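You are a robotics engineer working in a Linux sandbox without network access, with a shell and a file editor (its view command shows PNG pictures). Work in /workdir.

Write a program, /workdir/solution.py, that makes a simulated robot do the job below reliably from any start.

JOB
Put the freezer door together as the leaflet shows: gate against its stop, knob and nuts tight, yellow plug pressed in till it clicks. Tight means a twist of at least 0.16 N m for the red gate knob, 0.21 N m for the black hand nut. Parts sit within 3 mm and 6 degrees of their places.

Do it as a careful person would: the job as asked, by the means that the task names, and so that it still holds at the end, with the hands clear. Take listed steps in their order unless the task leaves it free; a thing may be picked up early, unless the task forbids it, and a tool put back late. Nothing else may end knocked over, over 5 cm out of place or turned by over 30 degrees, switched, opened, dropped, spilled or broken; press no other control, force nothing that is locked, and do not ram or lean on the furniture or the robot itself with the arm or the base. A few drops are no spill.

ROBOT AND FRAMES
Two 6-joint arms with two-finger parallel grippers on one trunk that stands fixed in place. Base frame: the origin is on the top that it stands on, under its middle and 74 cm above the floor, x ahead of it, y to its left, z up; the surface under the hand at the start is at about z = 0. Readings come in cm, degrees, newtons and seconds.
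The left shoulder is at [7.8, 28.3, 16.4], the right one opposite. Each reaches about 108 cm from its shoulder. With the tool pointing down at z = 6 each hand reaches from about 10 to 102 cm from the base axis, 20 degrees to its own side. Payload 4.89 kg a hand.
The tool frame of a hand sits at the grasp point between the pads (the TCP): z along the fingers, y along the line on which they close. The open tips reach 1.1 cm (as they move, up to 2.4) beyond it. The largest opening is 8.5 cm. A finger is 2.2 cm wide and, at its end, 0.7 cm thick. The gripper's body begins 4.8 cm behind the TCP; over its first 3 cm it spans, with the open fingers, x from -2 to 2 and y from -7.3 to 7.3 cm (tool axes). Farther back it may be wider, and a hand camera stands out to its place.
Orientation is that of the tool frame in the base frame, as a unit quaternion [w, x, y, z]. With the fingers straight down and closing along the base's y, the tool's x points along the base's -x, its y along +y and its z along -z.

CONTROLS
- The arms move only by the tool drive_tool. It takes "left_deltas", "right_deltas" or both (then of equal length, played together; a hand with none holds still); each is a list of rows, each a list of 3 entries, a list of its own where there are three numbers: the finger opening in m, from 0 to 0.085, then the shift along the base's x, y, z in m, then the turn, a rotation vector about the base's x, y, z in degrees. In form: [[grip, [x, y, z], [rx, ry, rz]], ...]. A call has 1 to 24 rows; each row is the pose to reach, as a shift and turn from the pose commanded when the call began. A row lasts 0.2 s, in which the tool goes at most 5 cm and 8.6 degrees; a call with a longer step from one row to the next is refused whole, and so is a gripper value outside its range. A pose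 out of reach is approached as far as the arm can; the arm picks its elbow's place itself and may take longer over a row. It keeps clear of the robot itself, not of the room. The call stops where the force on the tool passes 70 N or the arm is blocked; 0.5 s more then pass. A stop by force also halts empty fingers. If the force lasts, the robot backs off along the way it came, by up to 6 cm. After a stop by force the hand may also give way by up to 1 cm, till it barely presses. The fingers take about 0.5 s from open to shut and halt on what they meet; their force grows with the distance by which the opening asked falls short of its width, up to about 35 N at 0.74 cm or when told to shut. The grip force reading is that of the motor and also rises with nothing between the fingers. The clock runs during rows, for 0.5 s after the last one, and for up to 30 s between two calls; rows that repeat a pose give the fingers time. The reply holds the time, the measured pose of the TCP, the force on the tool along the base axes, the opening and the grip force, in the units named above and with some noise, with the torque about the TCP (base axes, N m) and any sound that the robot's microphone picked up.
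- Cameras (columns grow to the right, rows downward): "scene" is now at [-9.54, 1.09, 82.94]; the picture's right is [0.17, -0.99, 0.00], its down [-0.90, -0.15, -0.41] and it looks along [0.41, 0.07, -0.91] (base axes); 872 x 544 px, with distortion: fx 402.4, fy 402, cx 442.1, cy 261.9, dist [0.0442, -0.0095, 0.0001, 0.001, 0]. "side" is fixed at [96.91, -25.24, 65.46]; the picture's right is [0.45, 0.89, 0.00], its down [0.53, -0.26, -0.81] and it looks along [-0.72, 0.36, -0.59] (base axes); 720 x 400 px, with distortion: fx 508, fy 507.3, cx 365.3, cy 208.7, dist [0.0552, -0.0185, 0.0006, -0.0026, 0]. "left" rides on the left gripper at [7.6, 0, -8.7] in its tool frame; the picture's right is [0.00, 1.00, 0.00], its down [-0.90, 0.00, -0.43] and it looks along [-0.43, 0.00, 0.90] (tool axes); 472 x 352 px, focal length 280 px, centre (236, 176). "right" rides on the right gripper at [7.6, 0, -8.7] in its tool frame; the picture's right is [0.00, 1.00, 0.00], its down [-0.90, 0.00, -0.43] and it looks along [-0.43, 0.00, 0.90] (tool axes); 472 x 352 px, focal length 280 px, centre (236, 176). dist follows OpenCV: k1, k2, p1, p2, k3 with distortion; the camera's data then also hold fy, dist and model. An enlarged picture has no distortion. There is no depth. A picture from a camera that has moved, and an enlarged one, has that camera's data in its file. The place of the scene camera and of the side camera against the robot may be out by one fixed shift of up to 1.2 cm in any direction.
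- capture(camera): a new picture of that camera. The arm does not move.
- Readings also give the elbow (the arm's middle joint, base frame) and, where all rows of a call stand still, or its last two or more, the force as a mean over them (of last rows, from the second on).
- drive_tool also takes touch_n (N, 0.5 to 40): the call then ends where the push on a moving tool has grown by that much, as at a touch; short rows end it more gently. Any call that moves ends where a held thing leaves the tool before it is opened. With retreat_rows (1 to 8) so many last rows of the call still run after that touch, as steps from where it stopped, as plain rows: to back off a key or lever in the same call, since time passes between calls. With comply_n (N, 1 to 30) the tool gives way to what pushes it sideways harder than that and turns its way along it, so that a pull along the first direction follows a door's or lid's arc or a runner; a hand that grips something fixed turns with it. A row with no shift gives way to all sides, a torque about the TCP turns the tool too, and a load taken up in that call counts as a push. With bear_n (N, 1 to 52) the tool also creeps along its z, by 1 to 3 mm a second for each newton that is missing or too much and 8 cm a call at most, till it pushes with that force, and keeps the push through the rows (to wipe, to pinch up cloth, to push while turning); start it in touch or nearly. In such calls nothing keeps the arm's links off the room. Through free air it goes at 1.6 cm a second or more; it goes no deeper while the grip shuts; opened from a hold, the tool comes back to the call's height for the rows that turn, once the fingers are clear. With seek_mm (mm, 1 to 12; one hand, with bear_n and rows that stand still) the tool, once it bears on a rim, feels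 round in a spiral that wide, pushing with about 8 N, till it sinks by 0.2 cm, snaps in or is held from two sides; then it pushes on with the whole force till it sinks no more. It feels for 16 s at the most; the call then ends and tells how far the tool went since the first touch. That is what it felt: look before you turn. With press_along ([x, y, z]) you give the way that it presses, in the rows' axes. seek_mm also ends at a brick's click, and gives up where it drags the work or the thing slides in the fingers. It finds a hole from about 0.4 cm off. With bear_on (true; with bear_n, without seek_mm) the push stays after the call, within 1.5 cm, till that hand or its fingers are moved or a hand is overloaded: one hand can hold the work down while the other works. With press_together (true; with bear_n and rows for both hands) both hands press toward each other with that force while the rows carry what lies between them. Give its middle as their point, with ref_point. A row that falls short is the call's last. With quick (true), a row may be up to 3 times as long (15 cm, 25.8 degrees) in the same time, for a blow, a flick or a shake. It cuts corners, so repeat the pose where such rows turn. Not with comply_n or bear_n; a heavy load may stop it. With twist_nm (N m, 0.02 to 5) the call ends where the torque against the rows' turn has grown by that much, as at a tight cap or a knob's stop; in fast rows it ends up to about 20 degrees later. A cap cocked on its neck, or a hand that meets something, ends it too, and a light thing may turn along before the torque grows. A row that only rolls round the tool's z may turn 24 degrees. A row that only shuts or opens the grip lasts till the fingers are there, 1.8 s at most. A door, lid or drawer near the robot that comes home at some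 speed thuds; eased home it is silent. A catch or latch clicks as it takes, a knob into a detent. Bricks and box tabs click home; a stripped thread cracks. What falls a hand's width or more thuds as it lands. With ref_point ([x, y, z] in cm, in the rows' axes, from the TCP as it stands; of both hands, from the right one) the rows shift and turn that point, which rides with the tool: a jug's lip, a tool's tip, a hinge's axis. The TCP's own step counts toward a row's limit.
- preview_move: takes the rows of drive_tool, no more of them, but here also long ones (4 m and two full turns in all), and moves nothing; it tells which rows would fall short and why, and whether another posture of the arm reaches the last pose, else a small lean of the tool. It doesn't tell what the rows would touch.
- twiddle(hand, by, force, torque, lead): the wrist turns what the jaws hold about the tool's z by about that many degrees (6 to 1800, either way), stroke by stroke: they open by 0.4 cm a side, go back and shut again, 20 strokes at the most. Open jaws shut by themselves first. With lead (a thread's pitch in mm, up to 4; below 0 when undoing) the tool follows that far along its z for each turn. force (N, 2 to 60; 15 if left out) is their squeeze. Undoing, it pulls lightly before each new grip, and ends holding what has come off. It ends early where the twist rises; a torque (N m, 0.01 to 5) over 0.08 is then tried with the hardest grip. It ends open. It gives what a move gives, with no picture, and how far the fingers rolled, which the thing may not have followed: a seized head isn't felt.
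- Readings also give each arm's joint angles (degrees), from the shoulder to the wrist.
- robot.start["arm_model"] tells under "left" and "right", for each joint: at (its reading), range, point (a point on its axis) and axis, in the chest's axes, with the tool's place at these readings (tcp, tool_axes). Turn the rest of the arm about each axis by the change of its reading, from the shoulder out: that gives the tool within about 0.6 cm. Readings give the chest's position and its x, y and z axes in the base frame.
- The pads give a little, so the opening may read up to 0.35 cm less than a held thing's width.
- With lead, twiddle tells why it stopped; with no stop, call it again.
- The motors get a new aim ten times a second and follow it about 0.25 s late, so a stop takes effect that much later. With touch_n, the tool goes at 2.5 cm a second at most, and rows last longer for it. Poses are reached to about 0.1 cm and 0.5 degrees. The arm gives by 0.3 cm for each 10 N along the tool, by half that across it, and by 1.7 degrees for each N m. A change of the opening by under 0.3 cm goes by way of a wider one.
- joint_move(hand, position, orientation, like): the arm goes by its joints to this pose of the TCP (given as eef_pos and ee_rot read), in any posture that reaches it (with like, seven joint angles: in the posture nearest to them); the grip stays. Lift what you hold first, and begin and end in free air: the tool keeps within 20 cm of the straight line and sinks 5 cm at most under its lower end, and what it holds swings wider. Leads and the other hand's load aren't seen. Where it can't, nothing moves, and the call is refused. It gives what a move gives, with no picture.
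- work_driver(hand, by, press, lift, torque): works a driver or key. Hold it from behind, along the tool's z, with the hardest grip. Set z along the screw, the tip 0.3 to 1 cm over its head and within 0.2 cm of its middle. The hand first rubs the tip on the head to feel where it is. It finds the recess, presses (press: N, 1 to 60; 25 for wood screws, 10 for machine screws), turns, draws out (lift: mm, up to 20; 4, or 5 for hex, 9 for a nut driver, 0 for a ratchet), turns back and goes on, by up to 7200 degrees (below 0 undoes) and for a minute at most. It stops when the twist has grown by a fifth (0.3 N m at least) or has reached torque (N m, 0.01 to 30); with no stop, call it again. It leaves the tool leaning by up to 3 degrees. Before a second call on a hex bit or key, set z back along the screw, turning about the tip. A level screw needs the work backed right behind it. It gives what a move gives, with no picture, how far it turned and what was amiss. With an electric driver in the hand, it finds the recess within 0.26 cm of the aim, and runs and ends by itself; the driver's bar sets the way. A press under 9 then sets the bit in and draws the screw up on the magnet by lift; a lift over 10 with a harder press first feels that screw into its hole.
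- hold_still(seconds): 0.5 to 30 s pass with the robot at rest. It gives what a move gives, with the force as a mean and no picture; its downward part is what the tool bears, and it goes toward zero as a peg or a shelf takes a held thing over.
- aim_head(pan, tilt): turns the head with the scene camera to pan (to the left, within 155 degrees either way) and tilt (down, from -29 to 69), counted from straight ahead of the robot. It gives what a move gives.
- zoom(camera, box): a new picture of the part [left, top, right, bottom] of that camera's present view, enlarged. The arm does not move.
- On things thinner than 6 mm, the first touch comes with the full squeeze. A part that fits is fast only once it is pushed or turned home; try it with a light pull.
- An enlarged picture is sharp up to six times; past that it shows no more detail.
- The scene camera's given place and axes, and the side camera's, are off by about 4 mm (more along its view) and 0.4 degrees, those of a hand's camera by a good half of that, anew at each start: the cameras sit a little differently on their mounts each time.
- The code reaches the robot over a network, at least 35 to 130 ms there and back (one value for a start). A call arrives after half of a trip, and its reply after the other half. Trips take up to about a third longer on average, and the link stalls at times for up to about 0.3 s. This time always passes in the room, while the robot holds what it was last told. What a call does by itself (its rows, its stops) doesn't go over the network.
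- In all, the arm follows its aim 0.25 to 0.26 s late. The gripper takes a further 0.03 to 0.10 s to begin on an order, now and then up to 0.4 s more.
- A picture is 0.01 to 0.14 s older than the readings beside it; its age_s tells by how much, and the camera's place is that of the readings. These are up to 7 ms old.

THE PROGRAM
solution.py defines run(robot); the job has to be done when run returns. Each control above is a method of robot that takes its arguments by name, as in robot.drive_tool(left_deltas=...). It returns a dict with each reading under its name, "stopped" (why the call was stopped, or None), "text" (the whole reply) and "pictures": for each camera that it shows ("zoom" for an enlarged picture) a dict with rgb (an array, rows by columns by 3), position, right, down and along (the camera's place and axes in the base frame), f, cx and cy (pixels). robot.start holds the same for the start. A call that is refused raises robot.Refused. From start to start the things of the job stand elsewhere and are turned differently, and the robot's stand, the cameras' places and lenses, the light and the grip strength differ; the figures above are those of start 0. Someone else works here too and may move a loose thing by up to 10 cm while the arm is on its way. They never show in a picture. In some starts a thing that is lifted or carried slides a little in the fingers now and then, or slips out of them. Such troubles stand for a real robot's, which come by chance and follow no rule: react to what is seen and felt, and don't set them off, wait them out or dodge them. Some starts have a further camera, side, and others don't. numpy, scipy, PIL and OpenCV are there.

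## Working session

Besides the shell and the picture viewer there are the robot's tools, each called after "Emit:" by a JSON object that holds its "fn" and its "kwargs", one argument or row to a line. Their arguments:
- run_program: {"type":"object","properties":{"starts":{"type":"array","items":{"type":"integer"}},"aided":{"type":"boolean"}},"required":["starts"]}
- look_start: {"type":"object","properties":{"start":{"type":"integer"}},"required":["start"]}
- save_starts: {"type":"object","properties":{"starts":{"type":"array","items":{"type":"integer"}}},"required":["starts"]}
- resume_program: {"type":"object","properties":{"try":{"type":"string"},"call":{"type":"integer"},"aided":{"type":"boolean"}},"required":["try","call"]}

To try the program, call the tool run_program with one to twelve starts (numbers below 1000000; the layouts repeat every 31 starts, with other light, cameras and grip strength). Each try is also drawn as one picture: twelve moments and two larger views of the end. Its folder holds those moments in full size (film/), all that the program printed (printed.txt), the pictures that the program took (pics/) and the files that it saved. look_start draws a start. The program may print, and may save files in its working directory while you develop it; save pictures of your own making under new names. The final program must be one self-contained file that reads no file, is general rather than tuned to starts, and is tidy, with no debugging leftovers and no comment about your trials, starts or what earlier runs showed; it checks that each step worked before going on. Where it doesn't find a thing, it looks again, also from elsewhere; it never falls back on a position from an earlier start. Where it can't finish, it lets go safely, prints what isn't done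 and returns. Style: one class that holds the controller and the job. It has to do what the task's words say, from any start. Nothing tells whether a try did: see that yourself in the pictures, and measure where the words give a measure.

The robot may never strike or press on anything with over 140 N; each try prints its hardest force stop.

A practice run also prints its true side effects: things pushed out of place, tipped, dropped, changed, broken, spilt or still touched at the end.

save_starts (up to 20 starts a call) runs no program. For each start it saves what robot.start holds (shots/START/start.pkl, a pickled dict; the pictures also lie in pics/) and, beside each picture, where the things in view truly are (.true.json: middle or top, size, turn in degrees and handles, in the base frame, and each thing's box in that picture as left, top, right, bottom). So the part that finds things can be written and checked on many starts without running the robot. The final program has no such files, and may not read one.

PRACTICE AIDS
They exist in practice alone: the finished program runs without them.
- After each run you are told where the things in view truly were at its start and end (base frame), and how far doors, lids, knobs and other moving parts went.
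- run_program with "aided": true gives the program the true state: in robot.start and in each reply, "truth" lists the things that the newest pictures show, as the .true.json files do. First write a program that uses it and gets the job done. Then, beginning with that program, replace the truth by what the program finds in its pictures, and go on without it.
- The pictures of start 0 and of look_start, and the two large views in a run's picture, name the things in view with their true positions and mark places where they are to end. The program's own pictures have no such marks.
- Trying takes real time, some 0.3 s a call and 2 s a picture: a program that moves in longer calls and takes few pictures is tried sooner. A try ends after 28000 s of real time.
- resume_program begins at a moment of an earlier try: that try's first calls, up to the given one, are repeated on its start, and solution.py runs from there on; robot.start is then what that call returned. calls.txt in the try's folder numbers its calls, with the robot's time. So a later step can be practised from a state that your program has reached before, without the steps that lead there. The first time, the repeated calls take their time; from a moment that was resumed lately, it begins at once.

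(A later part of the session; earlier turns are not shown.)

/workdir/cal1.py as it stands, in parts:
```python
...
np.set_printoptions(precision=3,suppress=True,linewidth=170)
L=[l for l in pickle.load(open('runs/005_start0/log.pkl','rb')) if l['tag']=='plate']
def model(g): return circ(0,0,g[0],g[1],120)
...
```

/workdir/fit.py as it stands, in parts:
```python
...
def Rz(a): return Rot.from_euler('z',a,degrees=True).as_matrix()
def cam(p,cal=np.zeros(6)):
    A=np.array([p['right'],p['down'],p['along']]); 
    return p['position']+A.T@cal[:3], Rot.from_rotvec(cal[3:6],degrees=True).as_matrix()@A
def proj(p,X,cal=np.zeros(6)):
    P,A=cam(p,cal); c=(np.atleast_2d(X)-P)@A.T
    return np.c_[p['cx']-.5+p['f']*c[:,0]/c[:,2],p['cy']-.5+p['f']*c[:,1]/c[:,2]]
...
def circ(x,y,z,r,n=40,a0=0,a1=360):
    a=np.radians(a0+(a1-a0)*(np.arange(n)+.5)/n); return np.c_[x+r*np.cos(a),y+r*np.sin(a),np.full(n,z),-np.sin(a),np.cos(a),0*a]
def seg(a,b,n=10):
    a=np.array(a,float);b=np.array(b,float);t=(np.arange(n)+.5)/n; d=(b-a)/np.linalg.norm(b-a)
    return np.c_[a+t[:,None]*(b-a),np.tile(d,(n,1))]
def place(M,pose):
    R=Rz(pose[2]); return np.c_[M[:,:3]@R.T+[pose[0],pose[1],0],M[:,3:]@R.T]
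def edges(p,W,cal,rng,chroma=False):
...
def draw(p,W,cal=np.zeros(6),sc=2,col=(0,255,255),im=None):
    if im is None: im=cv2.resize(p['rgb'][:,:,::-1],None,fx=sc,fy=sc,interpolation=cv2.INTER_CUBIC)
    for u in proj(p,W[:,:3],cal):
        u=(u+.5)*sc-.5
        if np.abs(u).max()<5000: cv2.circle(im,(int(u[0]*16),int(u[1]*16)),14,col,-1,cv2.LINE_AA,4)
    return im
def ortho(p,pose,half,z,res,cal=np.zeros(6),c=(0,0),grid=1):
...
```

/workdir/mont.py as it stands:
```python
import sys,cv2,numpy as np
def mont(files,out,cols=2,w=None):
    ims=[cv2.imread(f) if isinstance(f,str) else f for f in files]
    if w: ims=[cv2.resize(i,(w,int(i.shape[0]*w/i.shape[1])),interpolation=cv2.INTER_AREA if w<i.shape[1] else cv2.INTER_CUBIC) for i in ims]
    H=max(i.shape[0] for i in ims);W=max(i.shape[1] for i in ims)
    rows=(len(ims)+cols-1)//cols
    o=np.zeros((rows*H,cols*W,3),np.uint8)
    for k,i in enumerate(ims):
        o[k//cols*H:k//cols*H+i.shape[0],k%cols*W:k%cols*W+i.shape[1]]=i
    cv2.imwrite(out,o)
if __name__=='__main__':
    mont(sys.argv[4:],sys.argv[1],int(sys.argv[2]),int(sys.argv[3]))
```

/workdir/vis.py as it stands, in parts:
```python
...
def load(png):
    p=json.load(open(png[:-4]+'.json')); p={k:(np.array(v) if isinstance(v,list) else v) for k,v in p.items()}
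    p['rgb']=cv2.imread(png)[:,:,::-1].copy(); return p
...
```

View /tmp/a.png

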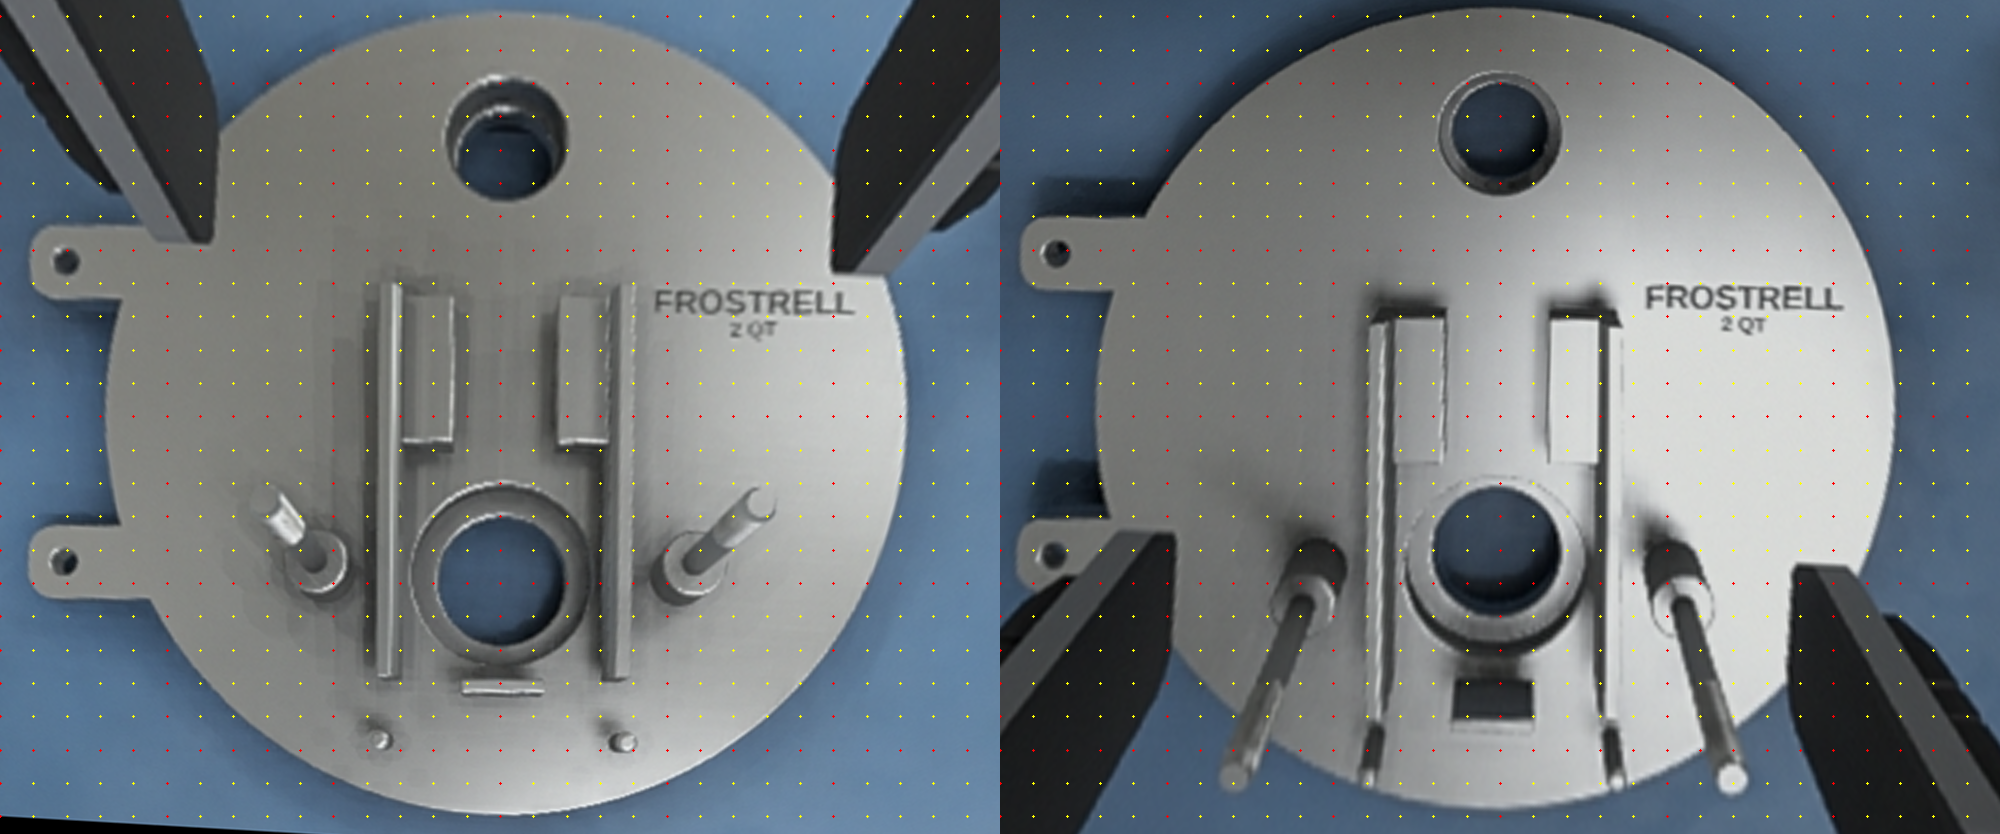

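```bash
cd /workdir; cat > cal2.py <<'E'
from fit import *
np.set_printoptions(precision=2,suppress=True,linewidth=170)
L=pickle.load(open('runs/005_start0/log.pkl','rb'))
a=np.radians(25.5); N=np.array([[0,1,0],[-np.cos(a),0,-np.sin(a)],[-np.sin(a),0,np.cos(a)]])
for i,l in enumerate(L):
    p=l['pic']; t,R=l['poses'][l['cam']]; A=np.array([p['right'],p['down'],p['along']]); Rc=A.T@N
    if l['tag']=='plate' and p['f']>500: continue
    if l['tag']!='plate' and i%2: continue
    out=[i,l['cam'],t,'yaw %.0f'%np.degrees(np.arctan2(-R[1,0],-R[0,0])),'cam-nom',p['position']-Rc@[7.6,0,-8.7]-t,'rot',Rot.from_matrix(Rc@R.T).as_rotvec(degrees=True)]
    if l['tag']=='plate':
        x=np.array([32.2,14.6,1.7])
        for rng in (10,5,3,2):
            e,n,ok=edges(p,circ(*x,12,150),np.zeros(6),rng,True)
            res=lambda x:((proj(p,circ(*x,12,150)[:,:3])-e)*n).sum(1)[ok]
            x=least_squares(res,x,loss='cauchy',f_scale=rng/6).x
        out+=['plate',x,'%.2f'%np.median(np.abs(res(x)))]
    print(*out)
E
python3 cal2.py
```

```text
0 left [30.05 12.59 14.44] yaw 45 cam-nom [ 0.15 -0.04 -0.04] rot [-0.05 -0.06 -0.11] plate [32.67 14.61  1.35] 0.12
2 left [29.69 14.61 14.49] yaw 0 cam-nom [ 0.13 -0.07 -0.04] rot [-0.02 -0.08 -0.12] plate [32.59 14.34  1.36] 0.09
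4 left [30.29 16.55 14.44] yaw -45 cam-nom [ 0.14 -0.07 -0.07] rot [ 0.   -0.   -0.03] plate [32.37 14.22  1.32] 0.08
6 left [32.27 17.42 14.46] yaw -90 cam-nom [ 0.13 -0.07 -0.06] rot [-0.01 -0.06 -0.07] plate [32.14 14.26  1.33] 0.12
8 left [33.96 16.42 14.43] yaw -135 cam-nom [ 0.1  -0.05 -0.09] rot [-0.08 -0.08 -0.11] plate [31.96 14.49  1.29] 0.10
10 left [35.08 14.59 14.51] yaw -180 cam-nom [ 0.1  -0.05 -0.09] rot [ 0.02 -0.17 -0.04] plate [32.01 14.78  1.29] 0.09
12 left [28.9  14.56 18.81] yaw -135 cam-nom [ 0.11 -0.09 -0.1 ] rot [-0.08 -0.08 -0.06] plate [32.02 14.53  1.21] 0.09
13 left [29.21 14.33 18.49] yaw -90 cam-nom [ 0.14 -0.06 -0.07] rot [-0.02 -0.09 -0.08] plate [32.13 14.32  1.22] 0.06
14 left [29.39 14.47 18.74] yaw -45 cam-nom [ 0.15 -0.09 -0.04] rot [-0.03 -0.11 -0.06] plate [32.34 14.26  1.27] 0.05
18 left [34.93 35.48 16.71] yaw -50 cam-nom [ 0.14 -0.09 -0.06] rot [ 0.01 -0.15 -0.1 ]
20 left [30.51 25.85 12.71] yaw 60 cam-nom [ 0.14 -0.04 -0.03] rot [-0.07 -0.13 -0.14]
22 left [37.49 43.36 17.65] yaw -50 cam-nom [ 0.15 -0.07 -0.05] rot [-0.05 -0.06 -0.01]
24 left [33.1  33.82 13.87] yaw 60 cam-nom [ 0.14 -0.02 -0.05] rot [-0.06  0.01 -0.07]
26 left [25.99 34.86 17.97] yaw 130 cam-nom [ 0.11 -0.02 -0.06] rot [-0.03 -0.15 -0.07]
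28 left [33.91 36.17 14.69] yaw 170 cam-nom [ 0.12 -0.06 -0.07] rot [-0.02 -0.09 -0.14]
30 left [19.87 22.77 16.41] yaw 153 cam-nom [ 0.1  -0.01 -0.08] rot [-0.04 -0.04 -0.05]
32 right [30.28 16.52 14.45] yaw -45 cam-nom [-0.04 -0.09  0.03] rot [-0.05 -0.03 -0.08] plate [32.12 14.67  1.81] 0.08
34 right [29.48 14.53 14.65] yaw -0 cam-nom [-0.04 -0.07  0.01] rot [-0.02 -0.04 -0.05] plate [32.01 14.64  1.8 ] 0.06
36 right [30.3  12.61 14.52] yaw 45 cam-nom [-0.03 -0.03  0.01] rot [-0.11 -0.03 -0.12] plate [31.99 14.55  1.8 ] 0.13
38 right [32.16 11.94 14.41] yaw 90 cam-nom [-0.05 -0.02  0.03] rot [-0.12 -0.07 -0.02] plate [32.03 14.46  1.77] 0.09
40 right [34.12 12.64 14.48] yaw 135 cam-nom [-0.06 -0.02  0.04] rot [-0.02 -0.12 -0.1 ] plate [32.14 14.42  1.76] 0.09
42 right [34.88 14.61 14.47] yaw -180 cam-nom [-0.08 -0.04  0.01] rot [ 0.02 -0.15 -0.05] plate [32.23 14.46  1.74] 0.11
44 right [29.1  14.69 18.78] yaw 135 cam-nom [-0.06 -0.    0.01] rot [-0.04 -0.05 -0.07] plate [32.13 14.44  1.79] 0.09
45 right [29.23 14.79 18.64] yaw 90 cam-nom [-0.08 -0.02  0.  ] rot [-0.05 -0.12 -0.  ] plate [32.   14.47  1.79] 0.09
46 right [29.29 14.85 18.65] yaw 45 cam-nom [-0.05 -0.02  0.02] rot [ 0.02 -0.14 -0.06] plate [31.99 14.58  1.8 ] 0.10
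48 right [44.61 -6.95 16.79] yaw 150 cam-nom [-0.07 -0.02  0.01] rot [-0.02 -0.15 -0.05]
50 right [ 38.54 -14.94  13.37] yaw 80 cam-nom [-0.05 -0.01  0.03] rot [-0.14 -0.1  -0.05]
52 right [ 48.67 -19.56  15.77] yaw 150 cam-nom [-0.07 -0.02  0.02] rot [ 0.03 -0.1  -0.13]
54 right [ 42.77 -27.55  12.39] yaw 80 cam-nom [-0.07 -0.03  0.02] rot [-0.   -0.15 -0.1 ]
56 right [ 33.38 -10.91  15.43] yaw 150 cam-nom [-0.07 -0.01 -0.01] rot [-0.1  -0.05 -0.06]
58 right [ 27.44 -18.93  11.99] yaw 80 cam-nom [-0.04 -0.02  0.03] rot [-0.01 -0.09  0.02]
60 right [19.83 -5.31 15.2 ] yaw 150 cam-nom [-0.11 -0.03  0.02] rot [-0.06 -0.16 -0.06]
62 right [ 15.06 -12.11  12.16] yaw 90 cam-nom [-0.05 -0.03  0.01] rot [-0.05 -0.12 -0.11]
64 right [ 22.43 -20.35  14.99] yaw -140 cam-nom [-0.11 -0.02  0.02] rot [ 0.06 -0.18  0.03]
```

```bash
cd /workdir; cat >> fit.py <<'E'
def gn(res,x,sig,prior=None,it=4):
    x=np.array(x,float)
    for _ in range(it):
        r=res(x); J=np.array([(res(x+1e-4*e)-r)/1e-4 for e in np.eye(len(x))]).T
        w=1/(1+(r/sig)**2)**2; H=J.T@(J*w[:,None]); g=J.T@(w*r)
        if prior is not None: H=H+np.diag(prior[1]); g=g+prior[1]*(x-prior[0])
        x=x-np.linalg.solve(H+1e-6*np.eye(len(x)),g)
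    return x
def side(x,y,z0,z1,r,C,n=6):
    d=np.array([C[0]-x,C[1]-y]); D=np.linalg.norm(d); a=np.arctan2(d[1],d[0]); b=np.arccos(min(1,r/D))
    return np.vstack([seg([x+r*np.cos(a+s*b),y+r*np.sin(a+s*b),z0],[x+r*np.cos(a+s*b),y+r*np.sin(a+s*b),z1],n) for s in(1,-1)])
def bundle(L,model,G,fixed,cals,freecal,rngs,prior=.3,chroma=True):
    """G: dict with x,y,yaw + geometry"""
    keys=[k for k in G if k not in fixed]; x=np.r_[[G[k] for k in keys],cals['left'],cals['right']] if freecal else np.array([G[k] for k in keys],float)
    def un(x):
        g=dict(G); g.update(zip(keys,x)); return g,(dict(left=x[-12:-6],right=x[-6:]) if freecal else cals)
    def W(g,l):
        C=Rz(-g['yaw'])@(l['pic']['position']-[g['x'],g['y'],0]); return place(model(g,C),[g['x'],g['y'],g['yaw']])
    for rng in rngs:
        g,c=un(x); sc=[l['pic']['f']/np.linalg.norm(l['pic']['position']-[g['x'],g['y'],2])/10 for l in L]
        E=[edges(l['pic'],W(g,l),c[l['cam']],max(2,rng*s),chroma) for l,s in zip(L,sc)]
        def res(x,sep=False):
            g,c=un(x); r=[((proj(l['pic'],W(g,l)[:,:3],c[l['cam']])-e)*n).sum(1)[ok]/s for l,(e,n,ok),s in zip(L,E,sc)]
            return r if sep else np.concatenate(r)
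        x=gn(res,x,rng/2.5,(x.copy(),np.full(len(x),prior)),2)
    g,c=un(x); print({k:round(float(v),3) for k,v in g.items()},c if freecal else '','res mm',np.array([np.median(np.abs(r)) if len(r) else 0 for r in res(x,True)]).round(2))
    return g,c,W
E
cat > cal1.py <<'E'
from fit import *
from mont import mont
np.set_printoptions(precision=3,suppress=True,linewidth=170)
L=[l for l in pickle.load(open('runs/005_start0/log.pkl','rb')) if l['tag']=='plate']
def model(g,C):
    z=g['zt']; M=[circ(0,0,z,g['R'],100,-145,145),circ(0,0,z,g['R'],8,168,192),circ(0,g['py'],z,g['pr'],30),circ(0,g['fy'],z,g['fr'],30)]
    for s in(1,-1):
        y=s*g['ly']; M+=[circ(g['lx'],y,z,g['lr'],10),seg([-12,y+g['lw'],z],[-13.4,y+g['lw'],z],5),seg([-12,y-g['lw'],z],[-13.4,y-g['lw'],z],5),seg([g['le'],y-.3,z],[g['le'],y+.3,z],3)]
    return np.vstack(M)
G=dict(x=32.15,y=14.55,yaw=-87.3,zt=1.6,R=12,py=-4.7,pr=2.75,fy=8.4,fr=1.88,ly=4.5,lx=-13.15,lr=.4,lw=1.1,le=-14.2)
g,c,W=bundle(L,model,G,[],dict(left=np.zeros(6),right=np.zeros(6)),True,[8,8,6,4,3,2,1,1,.7])
pickle.dump((g,c),open('cal1.pkl','wb'))
cv2.imwrite('/tmp/a.png',np.hstack([ortho(L[i]['pic'],[g['x'],g['y'],g['yaw']],(8,8),g['zt']+1,.025,c[L[i]['cam']],(0,-3.5)) for i in (13,14,31)]))
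E
python3 cal1.py
```

```text
{'x': 32.143, 'y': 14.544, 'yaw': -87.661, 'zt': 1.768, 'R': 12.008, 'py': -4.81, 'pr': 2.72, 'fy': 8.203, 'fr': 1.804, 'ly': 4.496, 'lx': -13.191, 'lr': 0.328, 'lw': 1.115, 'le': -14.322} {'left': array([ 0.293, -0.086, -0.609, -0.025,  0.451, -0.05 ]), 'right': array([-0.048,  0.172,  0.027, -0.15 ,  0.151, -0.469])} res mm [0.97 0.51 0.8  0.49 0.34 0.42 0.38 0.27 0.82 0.49 1.08 0.45 0.52 0.15 0.72 0.14 0.08 0.17 0.29 0.15 0.15 0.16 0.16 0.09 0.19 0.12 0.17 0.17 0.23 0.26 0.15 0.14 0.1 ]
```

View /tmp/a.png

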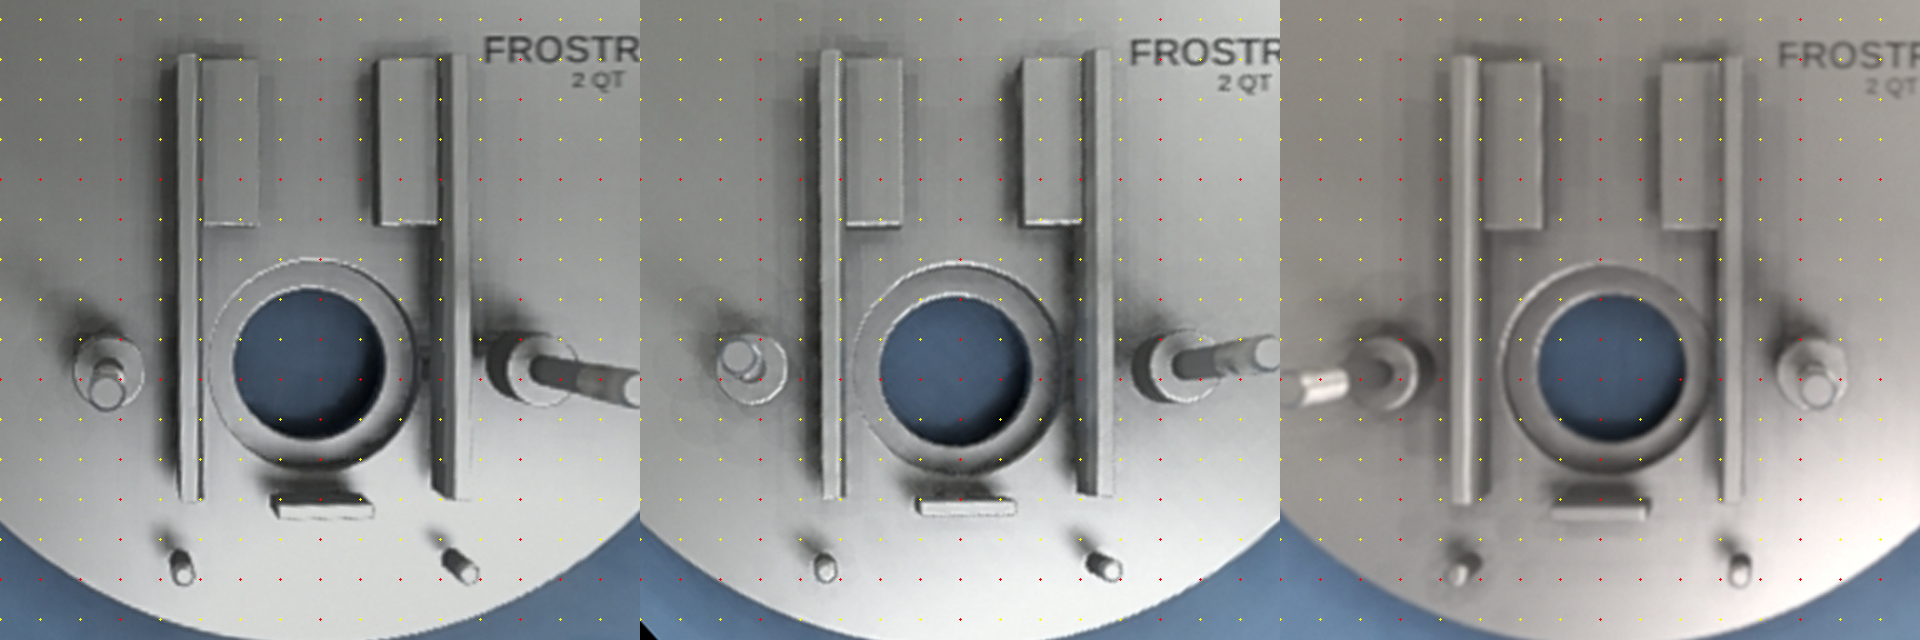

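```bash
cd /workdir; cat >> fit.py <<'E'
_a=np.radians(25.5); N=np.array([[0,1,0],[-np.cos(_a),0,-np.sin(_a)],[-np.sin(_a),0,np.cos(_a)]])
def loadlog(f,fix=True,rot=np.zeros(3)):
    L=pickle.load(open(f,'rb'))
    for l in L:
        if fix and l['cam'] in l['poses']:
            p=l['pic']; t,R=l['poses'][l['cam']]; A=np.array([p['right'],p['down'],p['along']])@Rot.from_rotvec(rot,degrees=True).as_matrix()
            p['right'],p['down'],p['along']=A; p['position']=t+A.T@N@[7.6,0,-8.7]
    return L
E
cat > cal1.py <<'E'
from fit import *
np.set_printoptions(precision=3,suppress=True,linewidth=170)
def model(g,C):
    z=g['zt']; M=[circ(0,0,z,g['R'],100,-145,145),circ(0,0,z,g['R'],8,168,192),circ(0,g['py'],z,g['pr'],30),circ(0,g['fy'],z,g['fr'],30)]
    for s in(1,-1):
        y=s*g['ly']; M+=[circ(g['lx'],y,z,g['lr'],10),seg([-12,y+g['lw'],z],[-13.4,y+g['lw'],z],5),seg([-12,y-g['lw'],z],[-13.4,y-g['lw'],z],5),seg([g['le'],y-.3,z],[g['le'],y+.3,z],3)]
    return np.vstack(M)
G=dict(x=32.15,y=14.55,yaw=-87.6,zt=1.75,R=12,py=-4.8,pr=2.72,fy=8.2,fr=1.8,ly=4.5,lx=-13.2,lr=.35,lw=1.1,le=-14.3)
for fix,rot in((0,[0,0,0]),(1,[0,0,0]),(1,[-.04,-.1,-.07])):
  L=[l for l in loadlog('runs/005_start0/log.pkl',fix,np.array(rot)) if l['tag']=='plate']
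  for hs in(['left'],['right'],['left','right']):
    print(fix,rot,hs); g,c,W=bundle([l for l in L if l['cam'] in hs],model,G,['R','ly','lw'],dict(left=np.zeros(6),right=np.zeros(6)),True,[8,6,4,3,2,1,1,.7])
pickle.dump((g,c),open('cal1.pkl','wb'))
E
python3 cal1.py
```

```text
0 [0, 0, 0] ['left']
{'x': 32.316, 'y': 14.55, 'yaw': -87.272, 'zt': 1.626, 'R': 12.0, 'py': -4.822, 'pr': 2.732, 'fy': 8.188, 'fr': 1.836, 'ly': 4.5, 'lx': -13.212, 'lr': 0.373, 'lw': 1.1, 'le': -14.312} {'left': array([ 0.215, -0.002, -0.417, -0.26 ,  0.037, -0.066]), 'right': array([0., 0., 0., 0., 0., 0.])} res mm [0.15 0.11 0.21 0.11 0.12 0.14 0.18 0.22 0.12 0.17 0.2  0.31 0.12 0.13 0.07 0.05 0.06 0.16]
0 [0, 0, 0] ['right']
{'x': 32.125, 'y': 14.553, 'yaw': -87.478, 'zt': 1.799, 'R': 12.0, 'py': -4.819, 'pr': 2.715, 'fy': 8.183, 'fr': 1.808, 'ly': 4.5, 'lx': -13.181, 'lr': 0.333, 'lw': 1.1, 'le': -14.307} {'left': array([0., 0., 0., 0., 0., 0.]), 'right': array([-0.031,  0.16 ,  0.018, -0.121,  0.141, -0.273])} res mm [0.22 0.15 0.15 0.08 0.16 0.09 0.12 0.07 0.13 0.21 0.21 0.27 0.13 0.16 0.11]
0 [0, 0, 0] ['left', 'right']
{'x': 32.143, 'y': 14.543, 'yaw': -87.683, 'zt': 1.769, 'R': 12.0, 'py': -4.807, 'pr': 2.718, 'fy': 8.197, 'fr': 1.802, 'ly': 4.5, 'lx': -13.183, 'lr': 0.326, 'lw': 1.1, 'le': -14.313} {'left': array([ 0.262, -0.079, -0.592, -0.033,  0.39 , -0.044]), 'right': array([-0.054,  0.166,  0.043, -0.139,  0.141, -0.484])} res mm [0.96 0.41 0.77 0.48 0.34 0.45 0.32 0.32 0.8  0.5  1.07 0.43 0.51 0.14 0.74 0.14 0.07 0.16 0.31 0.16 0.16 0.16 0.16 0.1  0.21 0.12 0.17 0.18 0.24 0.27 0.15 0.16 0.1 ]
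1 [0, 0, 0] ['left']
{'x': 32.187, 'y': 14.603, 'yaw': -87.204, 'zt': 1.692, 'R': 12.0, 'py': -4.824, 'pr': 2.731, 'fy': 8.189, 'fr': 1.836, 'ly': 4.5, 'lx': -13.215, 'lr': 0.371, 'lw': 1.1, 'le': -14.318} {'left': array([ 0.169, -0.013, -0.405, -0.197, -0.045, -0.033]), 'right': array([0., 0., 0., 0., 0., 0.])} res mm [0.11 0.09 0.11 0.11 0.08 0.13 0.15 0.21 0.1  0.17 0.15 0.22 0.08 0.16 0.1  0.06 0.06 0.07]
1 [0, 0, 0] ['right']
{'x': 32.185, 'y': 14.601, 'yaw': -87.115, 'zt': 1.729, 'R': 12.0, 'py': -4.818, 'pr': 2.715, 'fy': 8.183, 'fr': 1.808, 'ly': 4.5, 'lx': -13.182, 'lr': 0.337, 'lw': 1.1, 'le': -14.302} {'left': array([0., 0., 0., 0., 0., 0.]), 'right': array([-0.091,  0.172,  0.072, -0.137,  0.024,  0.078])} res mm [0.15 0.13 0.15 0.09 0.18 0.08 0.13 0.09 0.18 0.25 0.14 0.34 0.1  0.07 0.11]
1 [0, 0, 0] ['left', 'right']
{'x': 32.187, 'y': 14.601, 'yaw': -87.144, 'zt': 1.706, 'R': 12.0, 'py': -4.822, 'pr': 2.722, 'fy': 8.183, 'fr': 1.822, 'ly': 4.5, 'lx': -13.197, 'lr': 0.352, 'lw': 1.1, 'le': -14.312} {'left': array([ 0.16 , -0.02 , -0.412, -0.17 , -0.066,  0.023]), 'right': array([-0.089,  0.151,  0.09 , -0.11 ,  0.028,  0.068])} res mm [0.09 0.06 0.1  0.13 0.09 0.18 0.15 0.19 0.12 0.21 0.16 0.26 0.11 0.16 0.13 0.05 0.05 0.08 0.16 0.1  0.19 0.05 0.22 0.08 0.14 0.1  0.16 0.2  0.14 0.33 0.11 0.08 0.1 ]
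1 [-0.04, -0.1, -0.07] ['left']
{'x': 32.157, 'y': 14.617, 'yaw': -87.166, 'zt': 1.675, 'R': 12.0, 'py': -4.819, 'pr': 2.734, 'fy': 8.192, 'fr': 1.834, 'ly': 4.5, 'lx': -13.215, 'lr': 0.369, 'lw': 1.1, 'le': -14.321} {'left': array([ 0.155, -0.039, -0.393, -0.155, -0.068, -0.059]), 'right': array([0., 0., 0., 0., 0., 0.])} res mm [0.1  0.1  0.1  0.09 0.09 0.15 0.16 0.22 0.11 0.21 0.14 0.16 0.12 0.18 0.11 0.07 0.07 0.15]
1 [-0.04, -0.1, -0.07] ['right']
{'x': 32.155, 'y': 14.613, 'yaw': -87.138, 'zt': 1.72, 'R': 12.0, 'py': -4.812, 'pr': 2.716, 'fy': 8.184, 'fr': 1.808, 'ly': 4.5, 'lx': -13.19, 'lr': 0.336, 'lw': 1.1, 'le': -14.308} {'left': array([0., 0., 0., 0., 0., 0.]), 'right': array([-0.073,  0.173,  0.078, -0.145,  0.069,  0.014])} res mm [0.14 0.14 0.12 0.08 0.16 0.07 0.13 0.06 0.13 0.21 0.1  0.25 0.1  0.07 0.11]
1 [-0.04, -0.1, -0.07] ['left', 'right']
{'x': 32.156, 'y': 14.613, 'yaw': -87.139, 'zt': 1.696, 'R': 12.0, 'py': -4.816, 'pr': 2.723, 'fy': 8.184, 'fr': 1.819, 'ly': 4.5, 'lx': -13.199, 'lr': 0.35, 'lw': 1.1, 'le': -14.316} {'left': array([ 0.154, -0.05 , -0.406, -0.118, -0.07 , -0.027]), 'right': array([-0.072,  0.152,  0.098, -0.12 ,  0.072,  0.026])} res mm [0.09 0.06 0.09 0.1  0.09 0.2  0.14 0.19 0.11 0.21 0.19 0.22 0.15 0.19 0.13 0.07 0.06 0.15 0.14 0.11 0.15 0.06 0.2  0.07 0.14 0.08 0.13 0.16 0.11 0.24 0.11 0.09 0.1 ]
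```

```bash
cd /workdir; cat > geo1.py <<'E'
from fit import *
from mont import mont
np.set_printoptions(precision=3,suppress=True,linewidth=170)
g0,c=pickle.load(open('cal1.pkl','rb'))
L=[l for l in loadlog('runs/005_start0/log.pkl',1,np.array([-.04,-.1,-.07])) if l['tag']=='plate' and l['pic']['f']>400]
def rect(x0,x1,y0,y1,z,n=6): return np.vstack([seg([x0,y0,z],[x1,y0,z],n),seg([x1,y0,z],[x1,y1,z],n),seg([x1,y1,z],[x0,y1,z],n),seg([x0,y1,z],[x0,y0,z],n)])
def model(g,C):
    M=[circ(0,g['py'],g['hz'],g['hr'],40),circ(0,8.19,g['fz'],g['fr2'],30),rect(-g['sx'],g['sx'],g['s0'],g['s1'],g['sz'])]
    for s in(1,-1):
        x=s*g['tx']; M+=[circ(x,g['ty'],g['cz'],g['cr'],20),side(x,g['ty'],4.5,7.5,g['tr'],C,10),circ(x,g['ty'],g['tz'],g['tr2'],12),side(x,g['ty'],2,2.9,g['cr'],C,4)]
        x=s*g['nx']; M+=[side(x,g['ny'],1.9,2.8,g['nr'],C,5),circ(x,g['ny'],g['nz'],g['nr2'],10)]
        M+=[rect(s*g['r0'],s*g['r1'],g['ry0'],g['ry1'],g['rz']),rect(s*g['p0'],s*g['r0'],g['py0'],g['ry1'],g['pz'])]
    return np.vstack(M)
G=dict(x=g0['x'],y=g0['y'],yaw=g0['yaw'],py=-4.82,hz=1.0,hr=2.0,fz=1.,fr2=1.5,sx=1.2,s0=-8.2,s1=-7.85,sz=3.1,tx=5.3,ty=-4.8,cz=3.2,cr=.88,tr=.4,tz=8,tr2=.33,nx=3.5,ny=-9.6,nr=.27,nz=3.1,nr2=.22,r0=3.0,r1=3.5,ry0=-8,ry1=3,rz=3.1,p0=1.5,py0=-1.15,pz=2.5)
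g,c,W=bundle(L,model,G,['x','y','yaw'],c,False,[2.5,2,1.5,1.5,1,1,.7,.7],chroma=False)
mont([draw(L[i]['pic'],W(g,L[i]),c[L[i]['cam']]) for i in (1,4,9,10)],'/tmp/a.png',2)
E
python3 geo1.py
```

```text
{'x': 32.156, 'y': 14.613, 'yaw': -87.139, 'py': -4.811, 'hz': 0.982, 'hr': 2.006, 'fz': 1.148, 'fr2': 1.492, 'sx': 1.161, 's0': -8.099, 's1': -8.099, 'sz': 3.084, 'tx': 5.301, 'ty': -4.799, 'cz': 3.236, 'cr': 0.89, 'tr': 0.375, 'tz': 8.007, 'tr2': 0.297, 'nx': 3.512, 'ny': -9.809, 'nr': 0.291, 'nz': 3.044, 'nr2': 0.19, 'r0': 2.97, 'r1': 3.564, 'ry0': -8.01, 'ry1': 2.98, 'rz': 3.135, 'p0': 1.518, 'py0': -1.197, 'pz': 2.562}  res mm [0.16 0.13 0.19 0.2  0.21 0.22 0.11 0.1  0.16 0.18 0.2  0.19 0.18 0.18 0.16]
```

View /tmp/a.png

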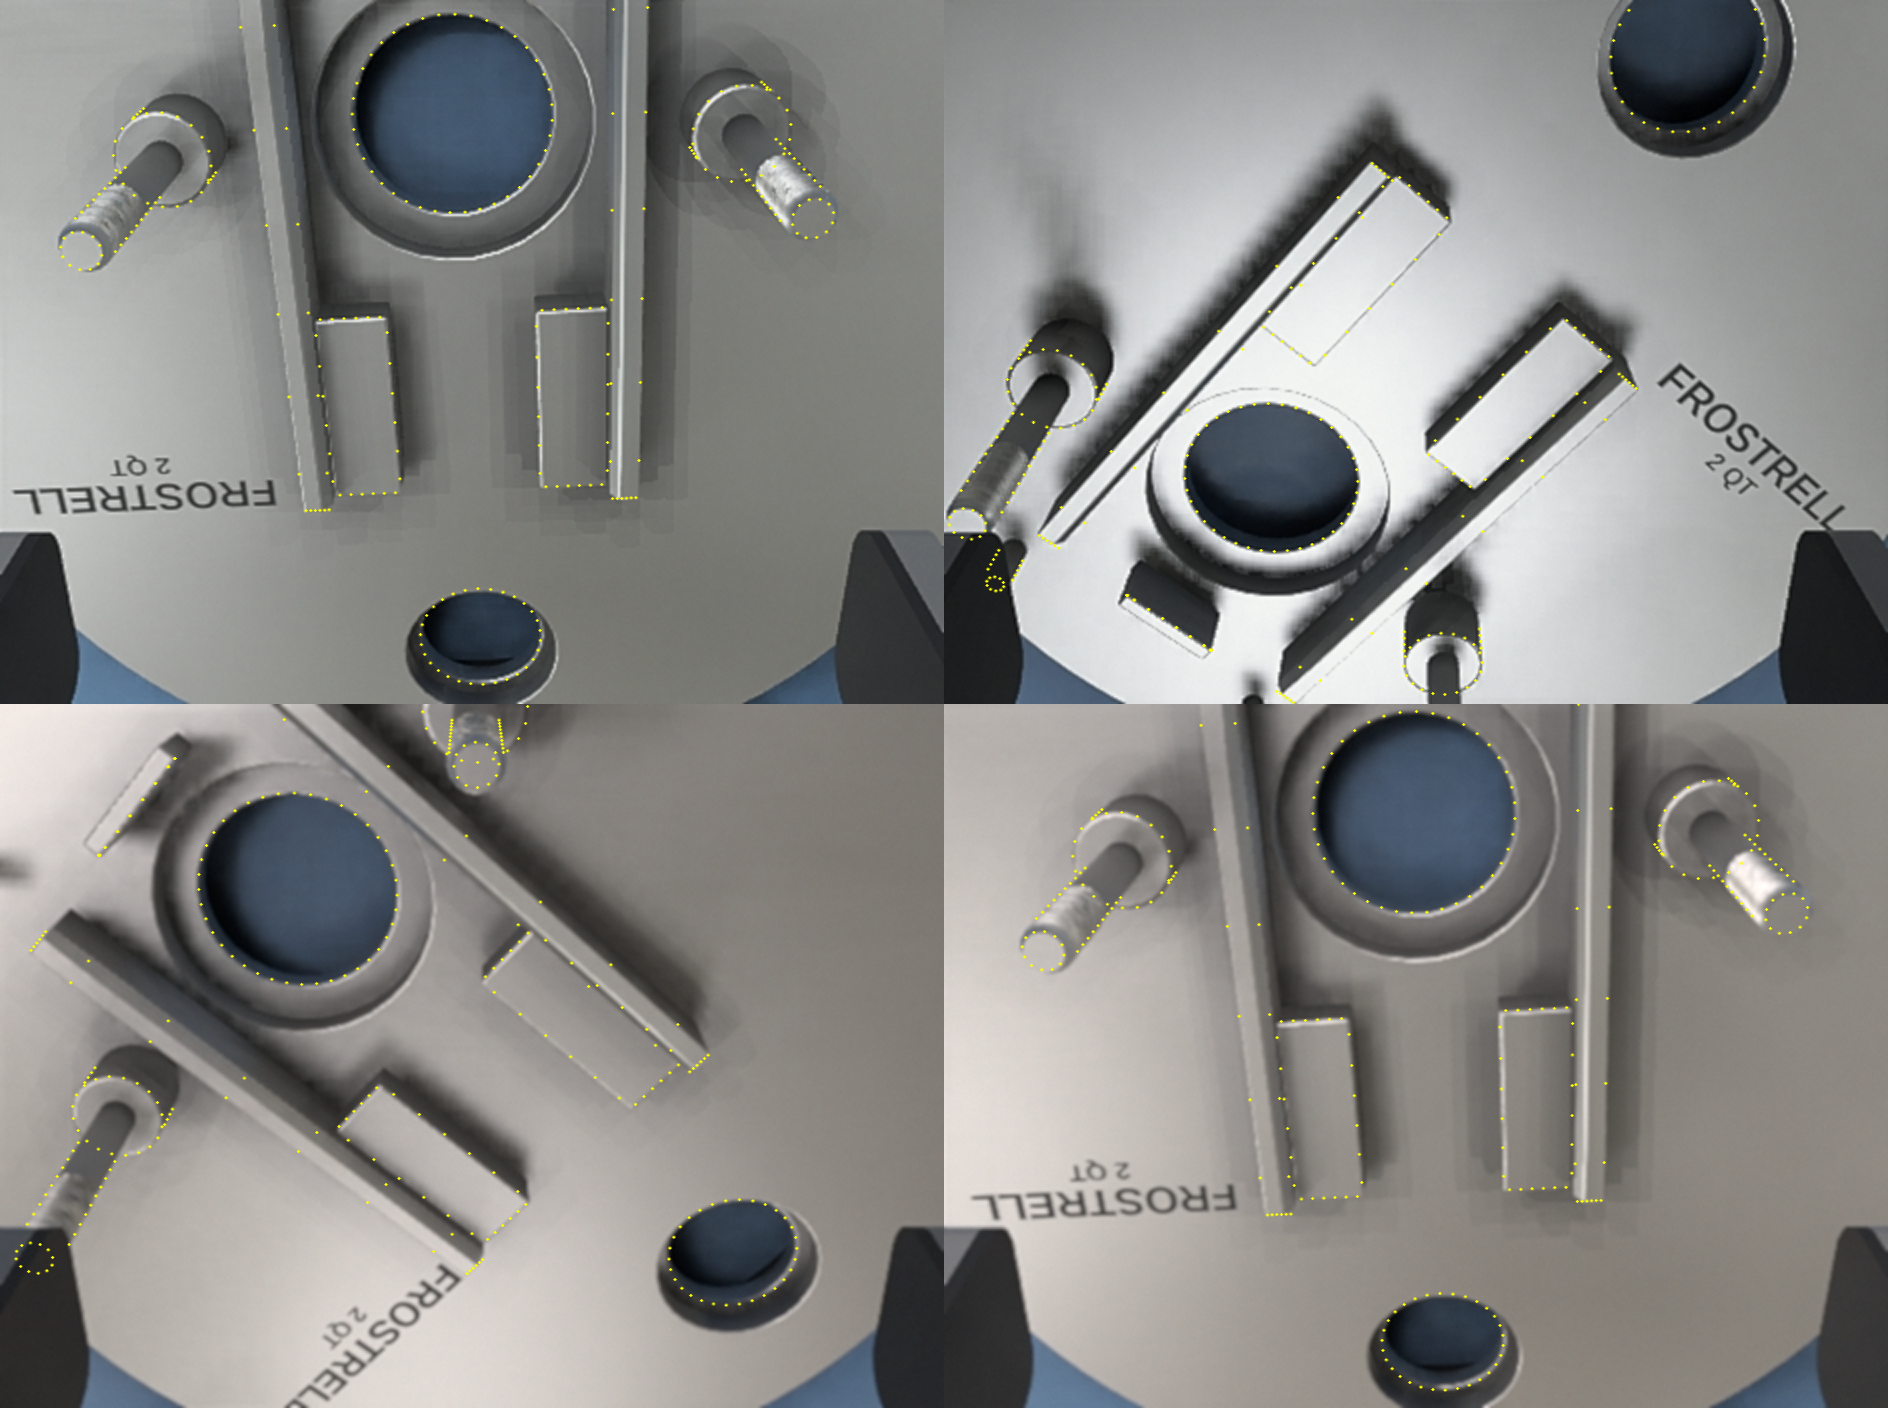

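```bash
cd /workdir; cat >> fit.py <<'E'
def rect(x0,x1,y0,y1,z,n=8,cut=0):
    return np.vstack([seg([x0+cut,y0,z],[x1-cut,y0,z],n),seg([x1,y0+cut,z],[x1,y1-cut,z],n),seg([x1-cut,y1,z],[x0+cut,y1,z],n),seg([x0,y1-cut,z],[x0,y0+cut,z],n)])
def arc(x,y,z,r,C,near,n=20,span=80):
    a=np.degrees(np.arctan2(C[1]-y,C[0]-x))+(0 if near else 180); return circ(x,y,z,r,n,a-span,a+span)
E
cat > geo2.py <<'E'
from fit import *
from mont import mont
np.set_printoptions(precision=3,suppress=True,linewidth=170)
g0,c=pickle.load(open('cal1.pkl','rb'))
A=loadlog('runs/005_start0/log.pkl',1,np.array([-.04,-.1,-.07]))
ims=[]
def do(tag,model,G,fixed,show=(0,1,2),rngs=[3,2,1.5,1,1,.7,.5]):
    L=[l for l in A if l['tag']==tag]; print(tag,end=' ')
    g,_,W=bundle(L,model,G,fixed,c,False,rngs,chroma=False)
    ims.extend(cv2.resize(draw(L[i]['pic'],W(g,L[i]),c[L[i]['cam']]),(630,470),interpolation=cv2.INTER_AREA) for i in show)
do('gate',lambda g,C:np.vstack([rect(-g['w'],g['w'],-g['l'],g['l'],g['t'],12,.5),rect(-g['bw'],g['bw'],g['b0'],g['b1'],g['bz'],8,.2),side(0,g['sy'],2.7,3.4,g['sr'],C),circ(0,g['sy'],g['sz'],.22,10)]),
   dict(x=23,y=38.2,yaw=171,w=2.9,l=4.6,t=.6,bw=1.6,b0=2.1,b1=4.2,bz=2.6,sy=3.2,sr=.3,sz=3.6),[],(1,2,3))
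def chute(g,C):
    M=[]
    for s in(1,-1):
        M+=[circ(s*g['hx'],g['hy'],g['t'],g['hr'],14),seg([s*2.8,g['w'],g['t']],[s*3.8,g['w'],g['t']],5),seg([s*2.8,-g['w'],g['t']],[s*3.8,-g['w'],g['t']],5),seg([s*g['l'],-.3,g['t']],[s*g['l'],.3,g['t']],4),
            seg([s*g['cx'],g['y1'],g['z1']],[s*g['cx'],g['y2'],g['z2']],8),seg([s*g['cx'],g['y2'],1],[s*g['cx'],g['y2'],3],8),seg([s*g['cx'],g['y1'],1],[s*g['cx'],g['y1'],4],8)]
    return np.vstack(M+[seg([-2.3,g['y1'],g['z1']],[2.3,g['y1'],g['z1']],14),seg([-2.3,g['y3'],g['z1']],[2.3,g['y3'],g['z1']],14)])
for sg in(1,):
  do('chute',chute,dict(x=38.2,y=42.6,yaw=39+180,hx=3.5,hy=0,t=.6,hr=.36,w=.9,l=4.4,cx=2.45,y1=.8,y3=.58,z1=5,y2=-.9,z2=4.1),[],(0,1,2))
do('bar',lambda g,C:np.vstack([rect(-g['l'],g['l'],-g['w'],g['w'],g['t'],12,.7),circ(g['hx'],0,g['t'],g['hr'],16),circ(-g['hx'],0,g['t'],g['hr'],16)]),dict(x=12.8,y=-28.2,yaw=-139,l=6.6,w=1.1,t=1.2,hx=5.3,hr=.48),[],(1,))
do('neck',lambda g,C:np.vstack([circ(0,0,g['z'],g['r'],40),circ(0,0,g['z'],g['ri'],40),side(0,0,1.2,4.5,g['rs'],C),arc(0,0,g['zb'],g['rs'],C,1)]),dict(x=40.5,y=-4.5,yaw=0,z=4.83,r=2.15,ri=1.95,rs=2.15,zb=.7),['yaw'],(0,2))
do('plug',lambda g,C:np.vstack([circ(0,0,g['z'],g['r'],40),arc(0,0,g['zb'],g['r'],C,1),side(0,0,1.3,2.4,g['rs'],C),arc(0,0,g['zt'],g['rt'],C,0)]),dict(x=44.4,y=-17.2,yaw=0,z=1.0,r=2.4,zb=.6,rs=.85,zt=2.7,rt=.75),['yaw'],(1,2))
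def lobes(z,r,a,n=60):
    t=np.linspace(0,2*np.pi,n,endpoint=False); f=lambda t:np.c_[(r+a*np.cos(6*t))*np.cos(t),(r+a*np.cos(6*t))*np.sin(t),z+0*t]
    d=f(t+1e-3)-f(t); return np.c_[f(t),d/np.linalg.norm(d,axis=1)[:,None]]
do('nut',lambda g,C:np.vstack([lobes(g['z'],g['r'],g['a']),circ(0,0,g['zh'],g['rh'],20),arc(0,0,g['zb'],g['rb'],C,1,10,30)]),dict(x=29.4,y=-8.4,yaw=-106,z=1.7,r=1.5,a=.1,zh=1.8,rh=.45,zb=0,rb=1.),['zb'],(0,2))
do('spring',lambda g,C:np.vstack([circ(0,0,g['z'],g['r'],30),circ(0,0,g['z'],g['ri'],20),side(0,0,.2,1.8,g['rs'],C,12),arc(0,0,g['zb'],g['rs'],C,1)]),dict(x=15.5,y=-2.8,yaw=0,z=1.9,r=.72,ri=.48,rs=.72,zb=.1),['yaw'],(1,))
do('knob',lambda g,C:np.vstack([circ(0,0,g['z'],g['r'],30),arc(0,0,g['zt'],g['rt'],C,0),arc(0,0,g['zb'],g['rb'],C,1)]),dict(x=35.5,y=34.7,yaw=0,z=1.8,r=1.45,zt=2.8,rt=1.2,zb=.5,rb=1.25),['yaw'],(2,))
mont(ims,'/tmp/a.png',3)
E
python3 geo2.py
```

```text
gate {'x': 23.002, 'y': 38.169, 'yaw': 170.776, 'w': 2.898, 'l': 4.611, 't': 0.567, 'bw': 1.554, 'b0': 2.12, 'b1': 4.288, 'bz': 2.573, 'sy': 3.166, 'sr': 0.267, 'sz': 3.625}  res mm [0.05 0.07 0.12 0.11]
chute {'x': 38.231, 'y': 42.647, 'yaw': 219.004, 'hx': 3.509, 'hy': -0.001, 't': 0.589, 'hr': 0.362, 'w': 0.904, 'l': 4.414, 'cx': 2.385, 'y1': 0.891, 'y3': 0.606, 'z1': 4.969, 'y2': -0.878, 'z2': 3.813}  res mm [0.06 0.07 0.05 0.05]
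bar {'x': 12.758, 'y': -28.178, 'yaw': -138.67, 'l': 6.578, 'w': 1.088, 't': 1.195, 'hx': 5.3, 'hr': 0.476}  res mm [0.22 0.05 0.08]
neck {'x': 40.456, 'y': -4.459, 'yaw': 0.0, 'z': 4.834, 'r': 2.133, 'ri': 1.921, 'rs': 2.139, 'zb': 0.634}  res mm [0.12 0.1  0.08 0.08]
plug {'x': 44.419, 'y': -17.157, 'yaw': 0.0, 'z': 1.067, 'r': 2.395, 'zb': 0.71, 'rs': 0.897, 'zt': 2.596, 'rt': 0.897}  res mm [0.05 0.05 0.18 0.33]
nut {'x': 29.404, 'y': -8.434, 'yaw': -105.838, 'z': 1.72, 'r': 1.525, 'a': -0.08, 'zh': 1.779, 'rh': 0.435, 'zb': 0.0, 'rb': 0.741}  res mm [0.08 0.1  0.16 0.1 ]
spring {'x': 15.533, 'y': -2.749, 'yaw': 0.0, 'z': 1.919, 'r': 0.644, 'ri': 0.497, 'rs': 0.688, 'zb': 0.179}  res mm [0.15 0.15 0.15 0.19]
knob {'x': 35.496, 'y': 34.746, 'yaw': 0.0, 'z': 2.004, 'r': 1.448, 'zt': 2.267, 'rt': 1.375, 'zb': 0.57, 'rb': 1.338}  res mm [0.09 0.08 0.17 0.07]
```

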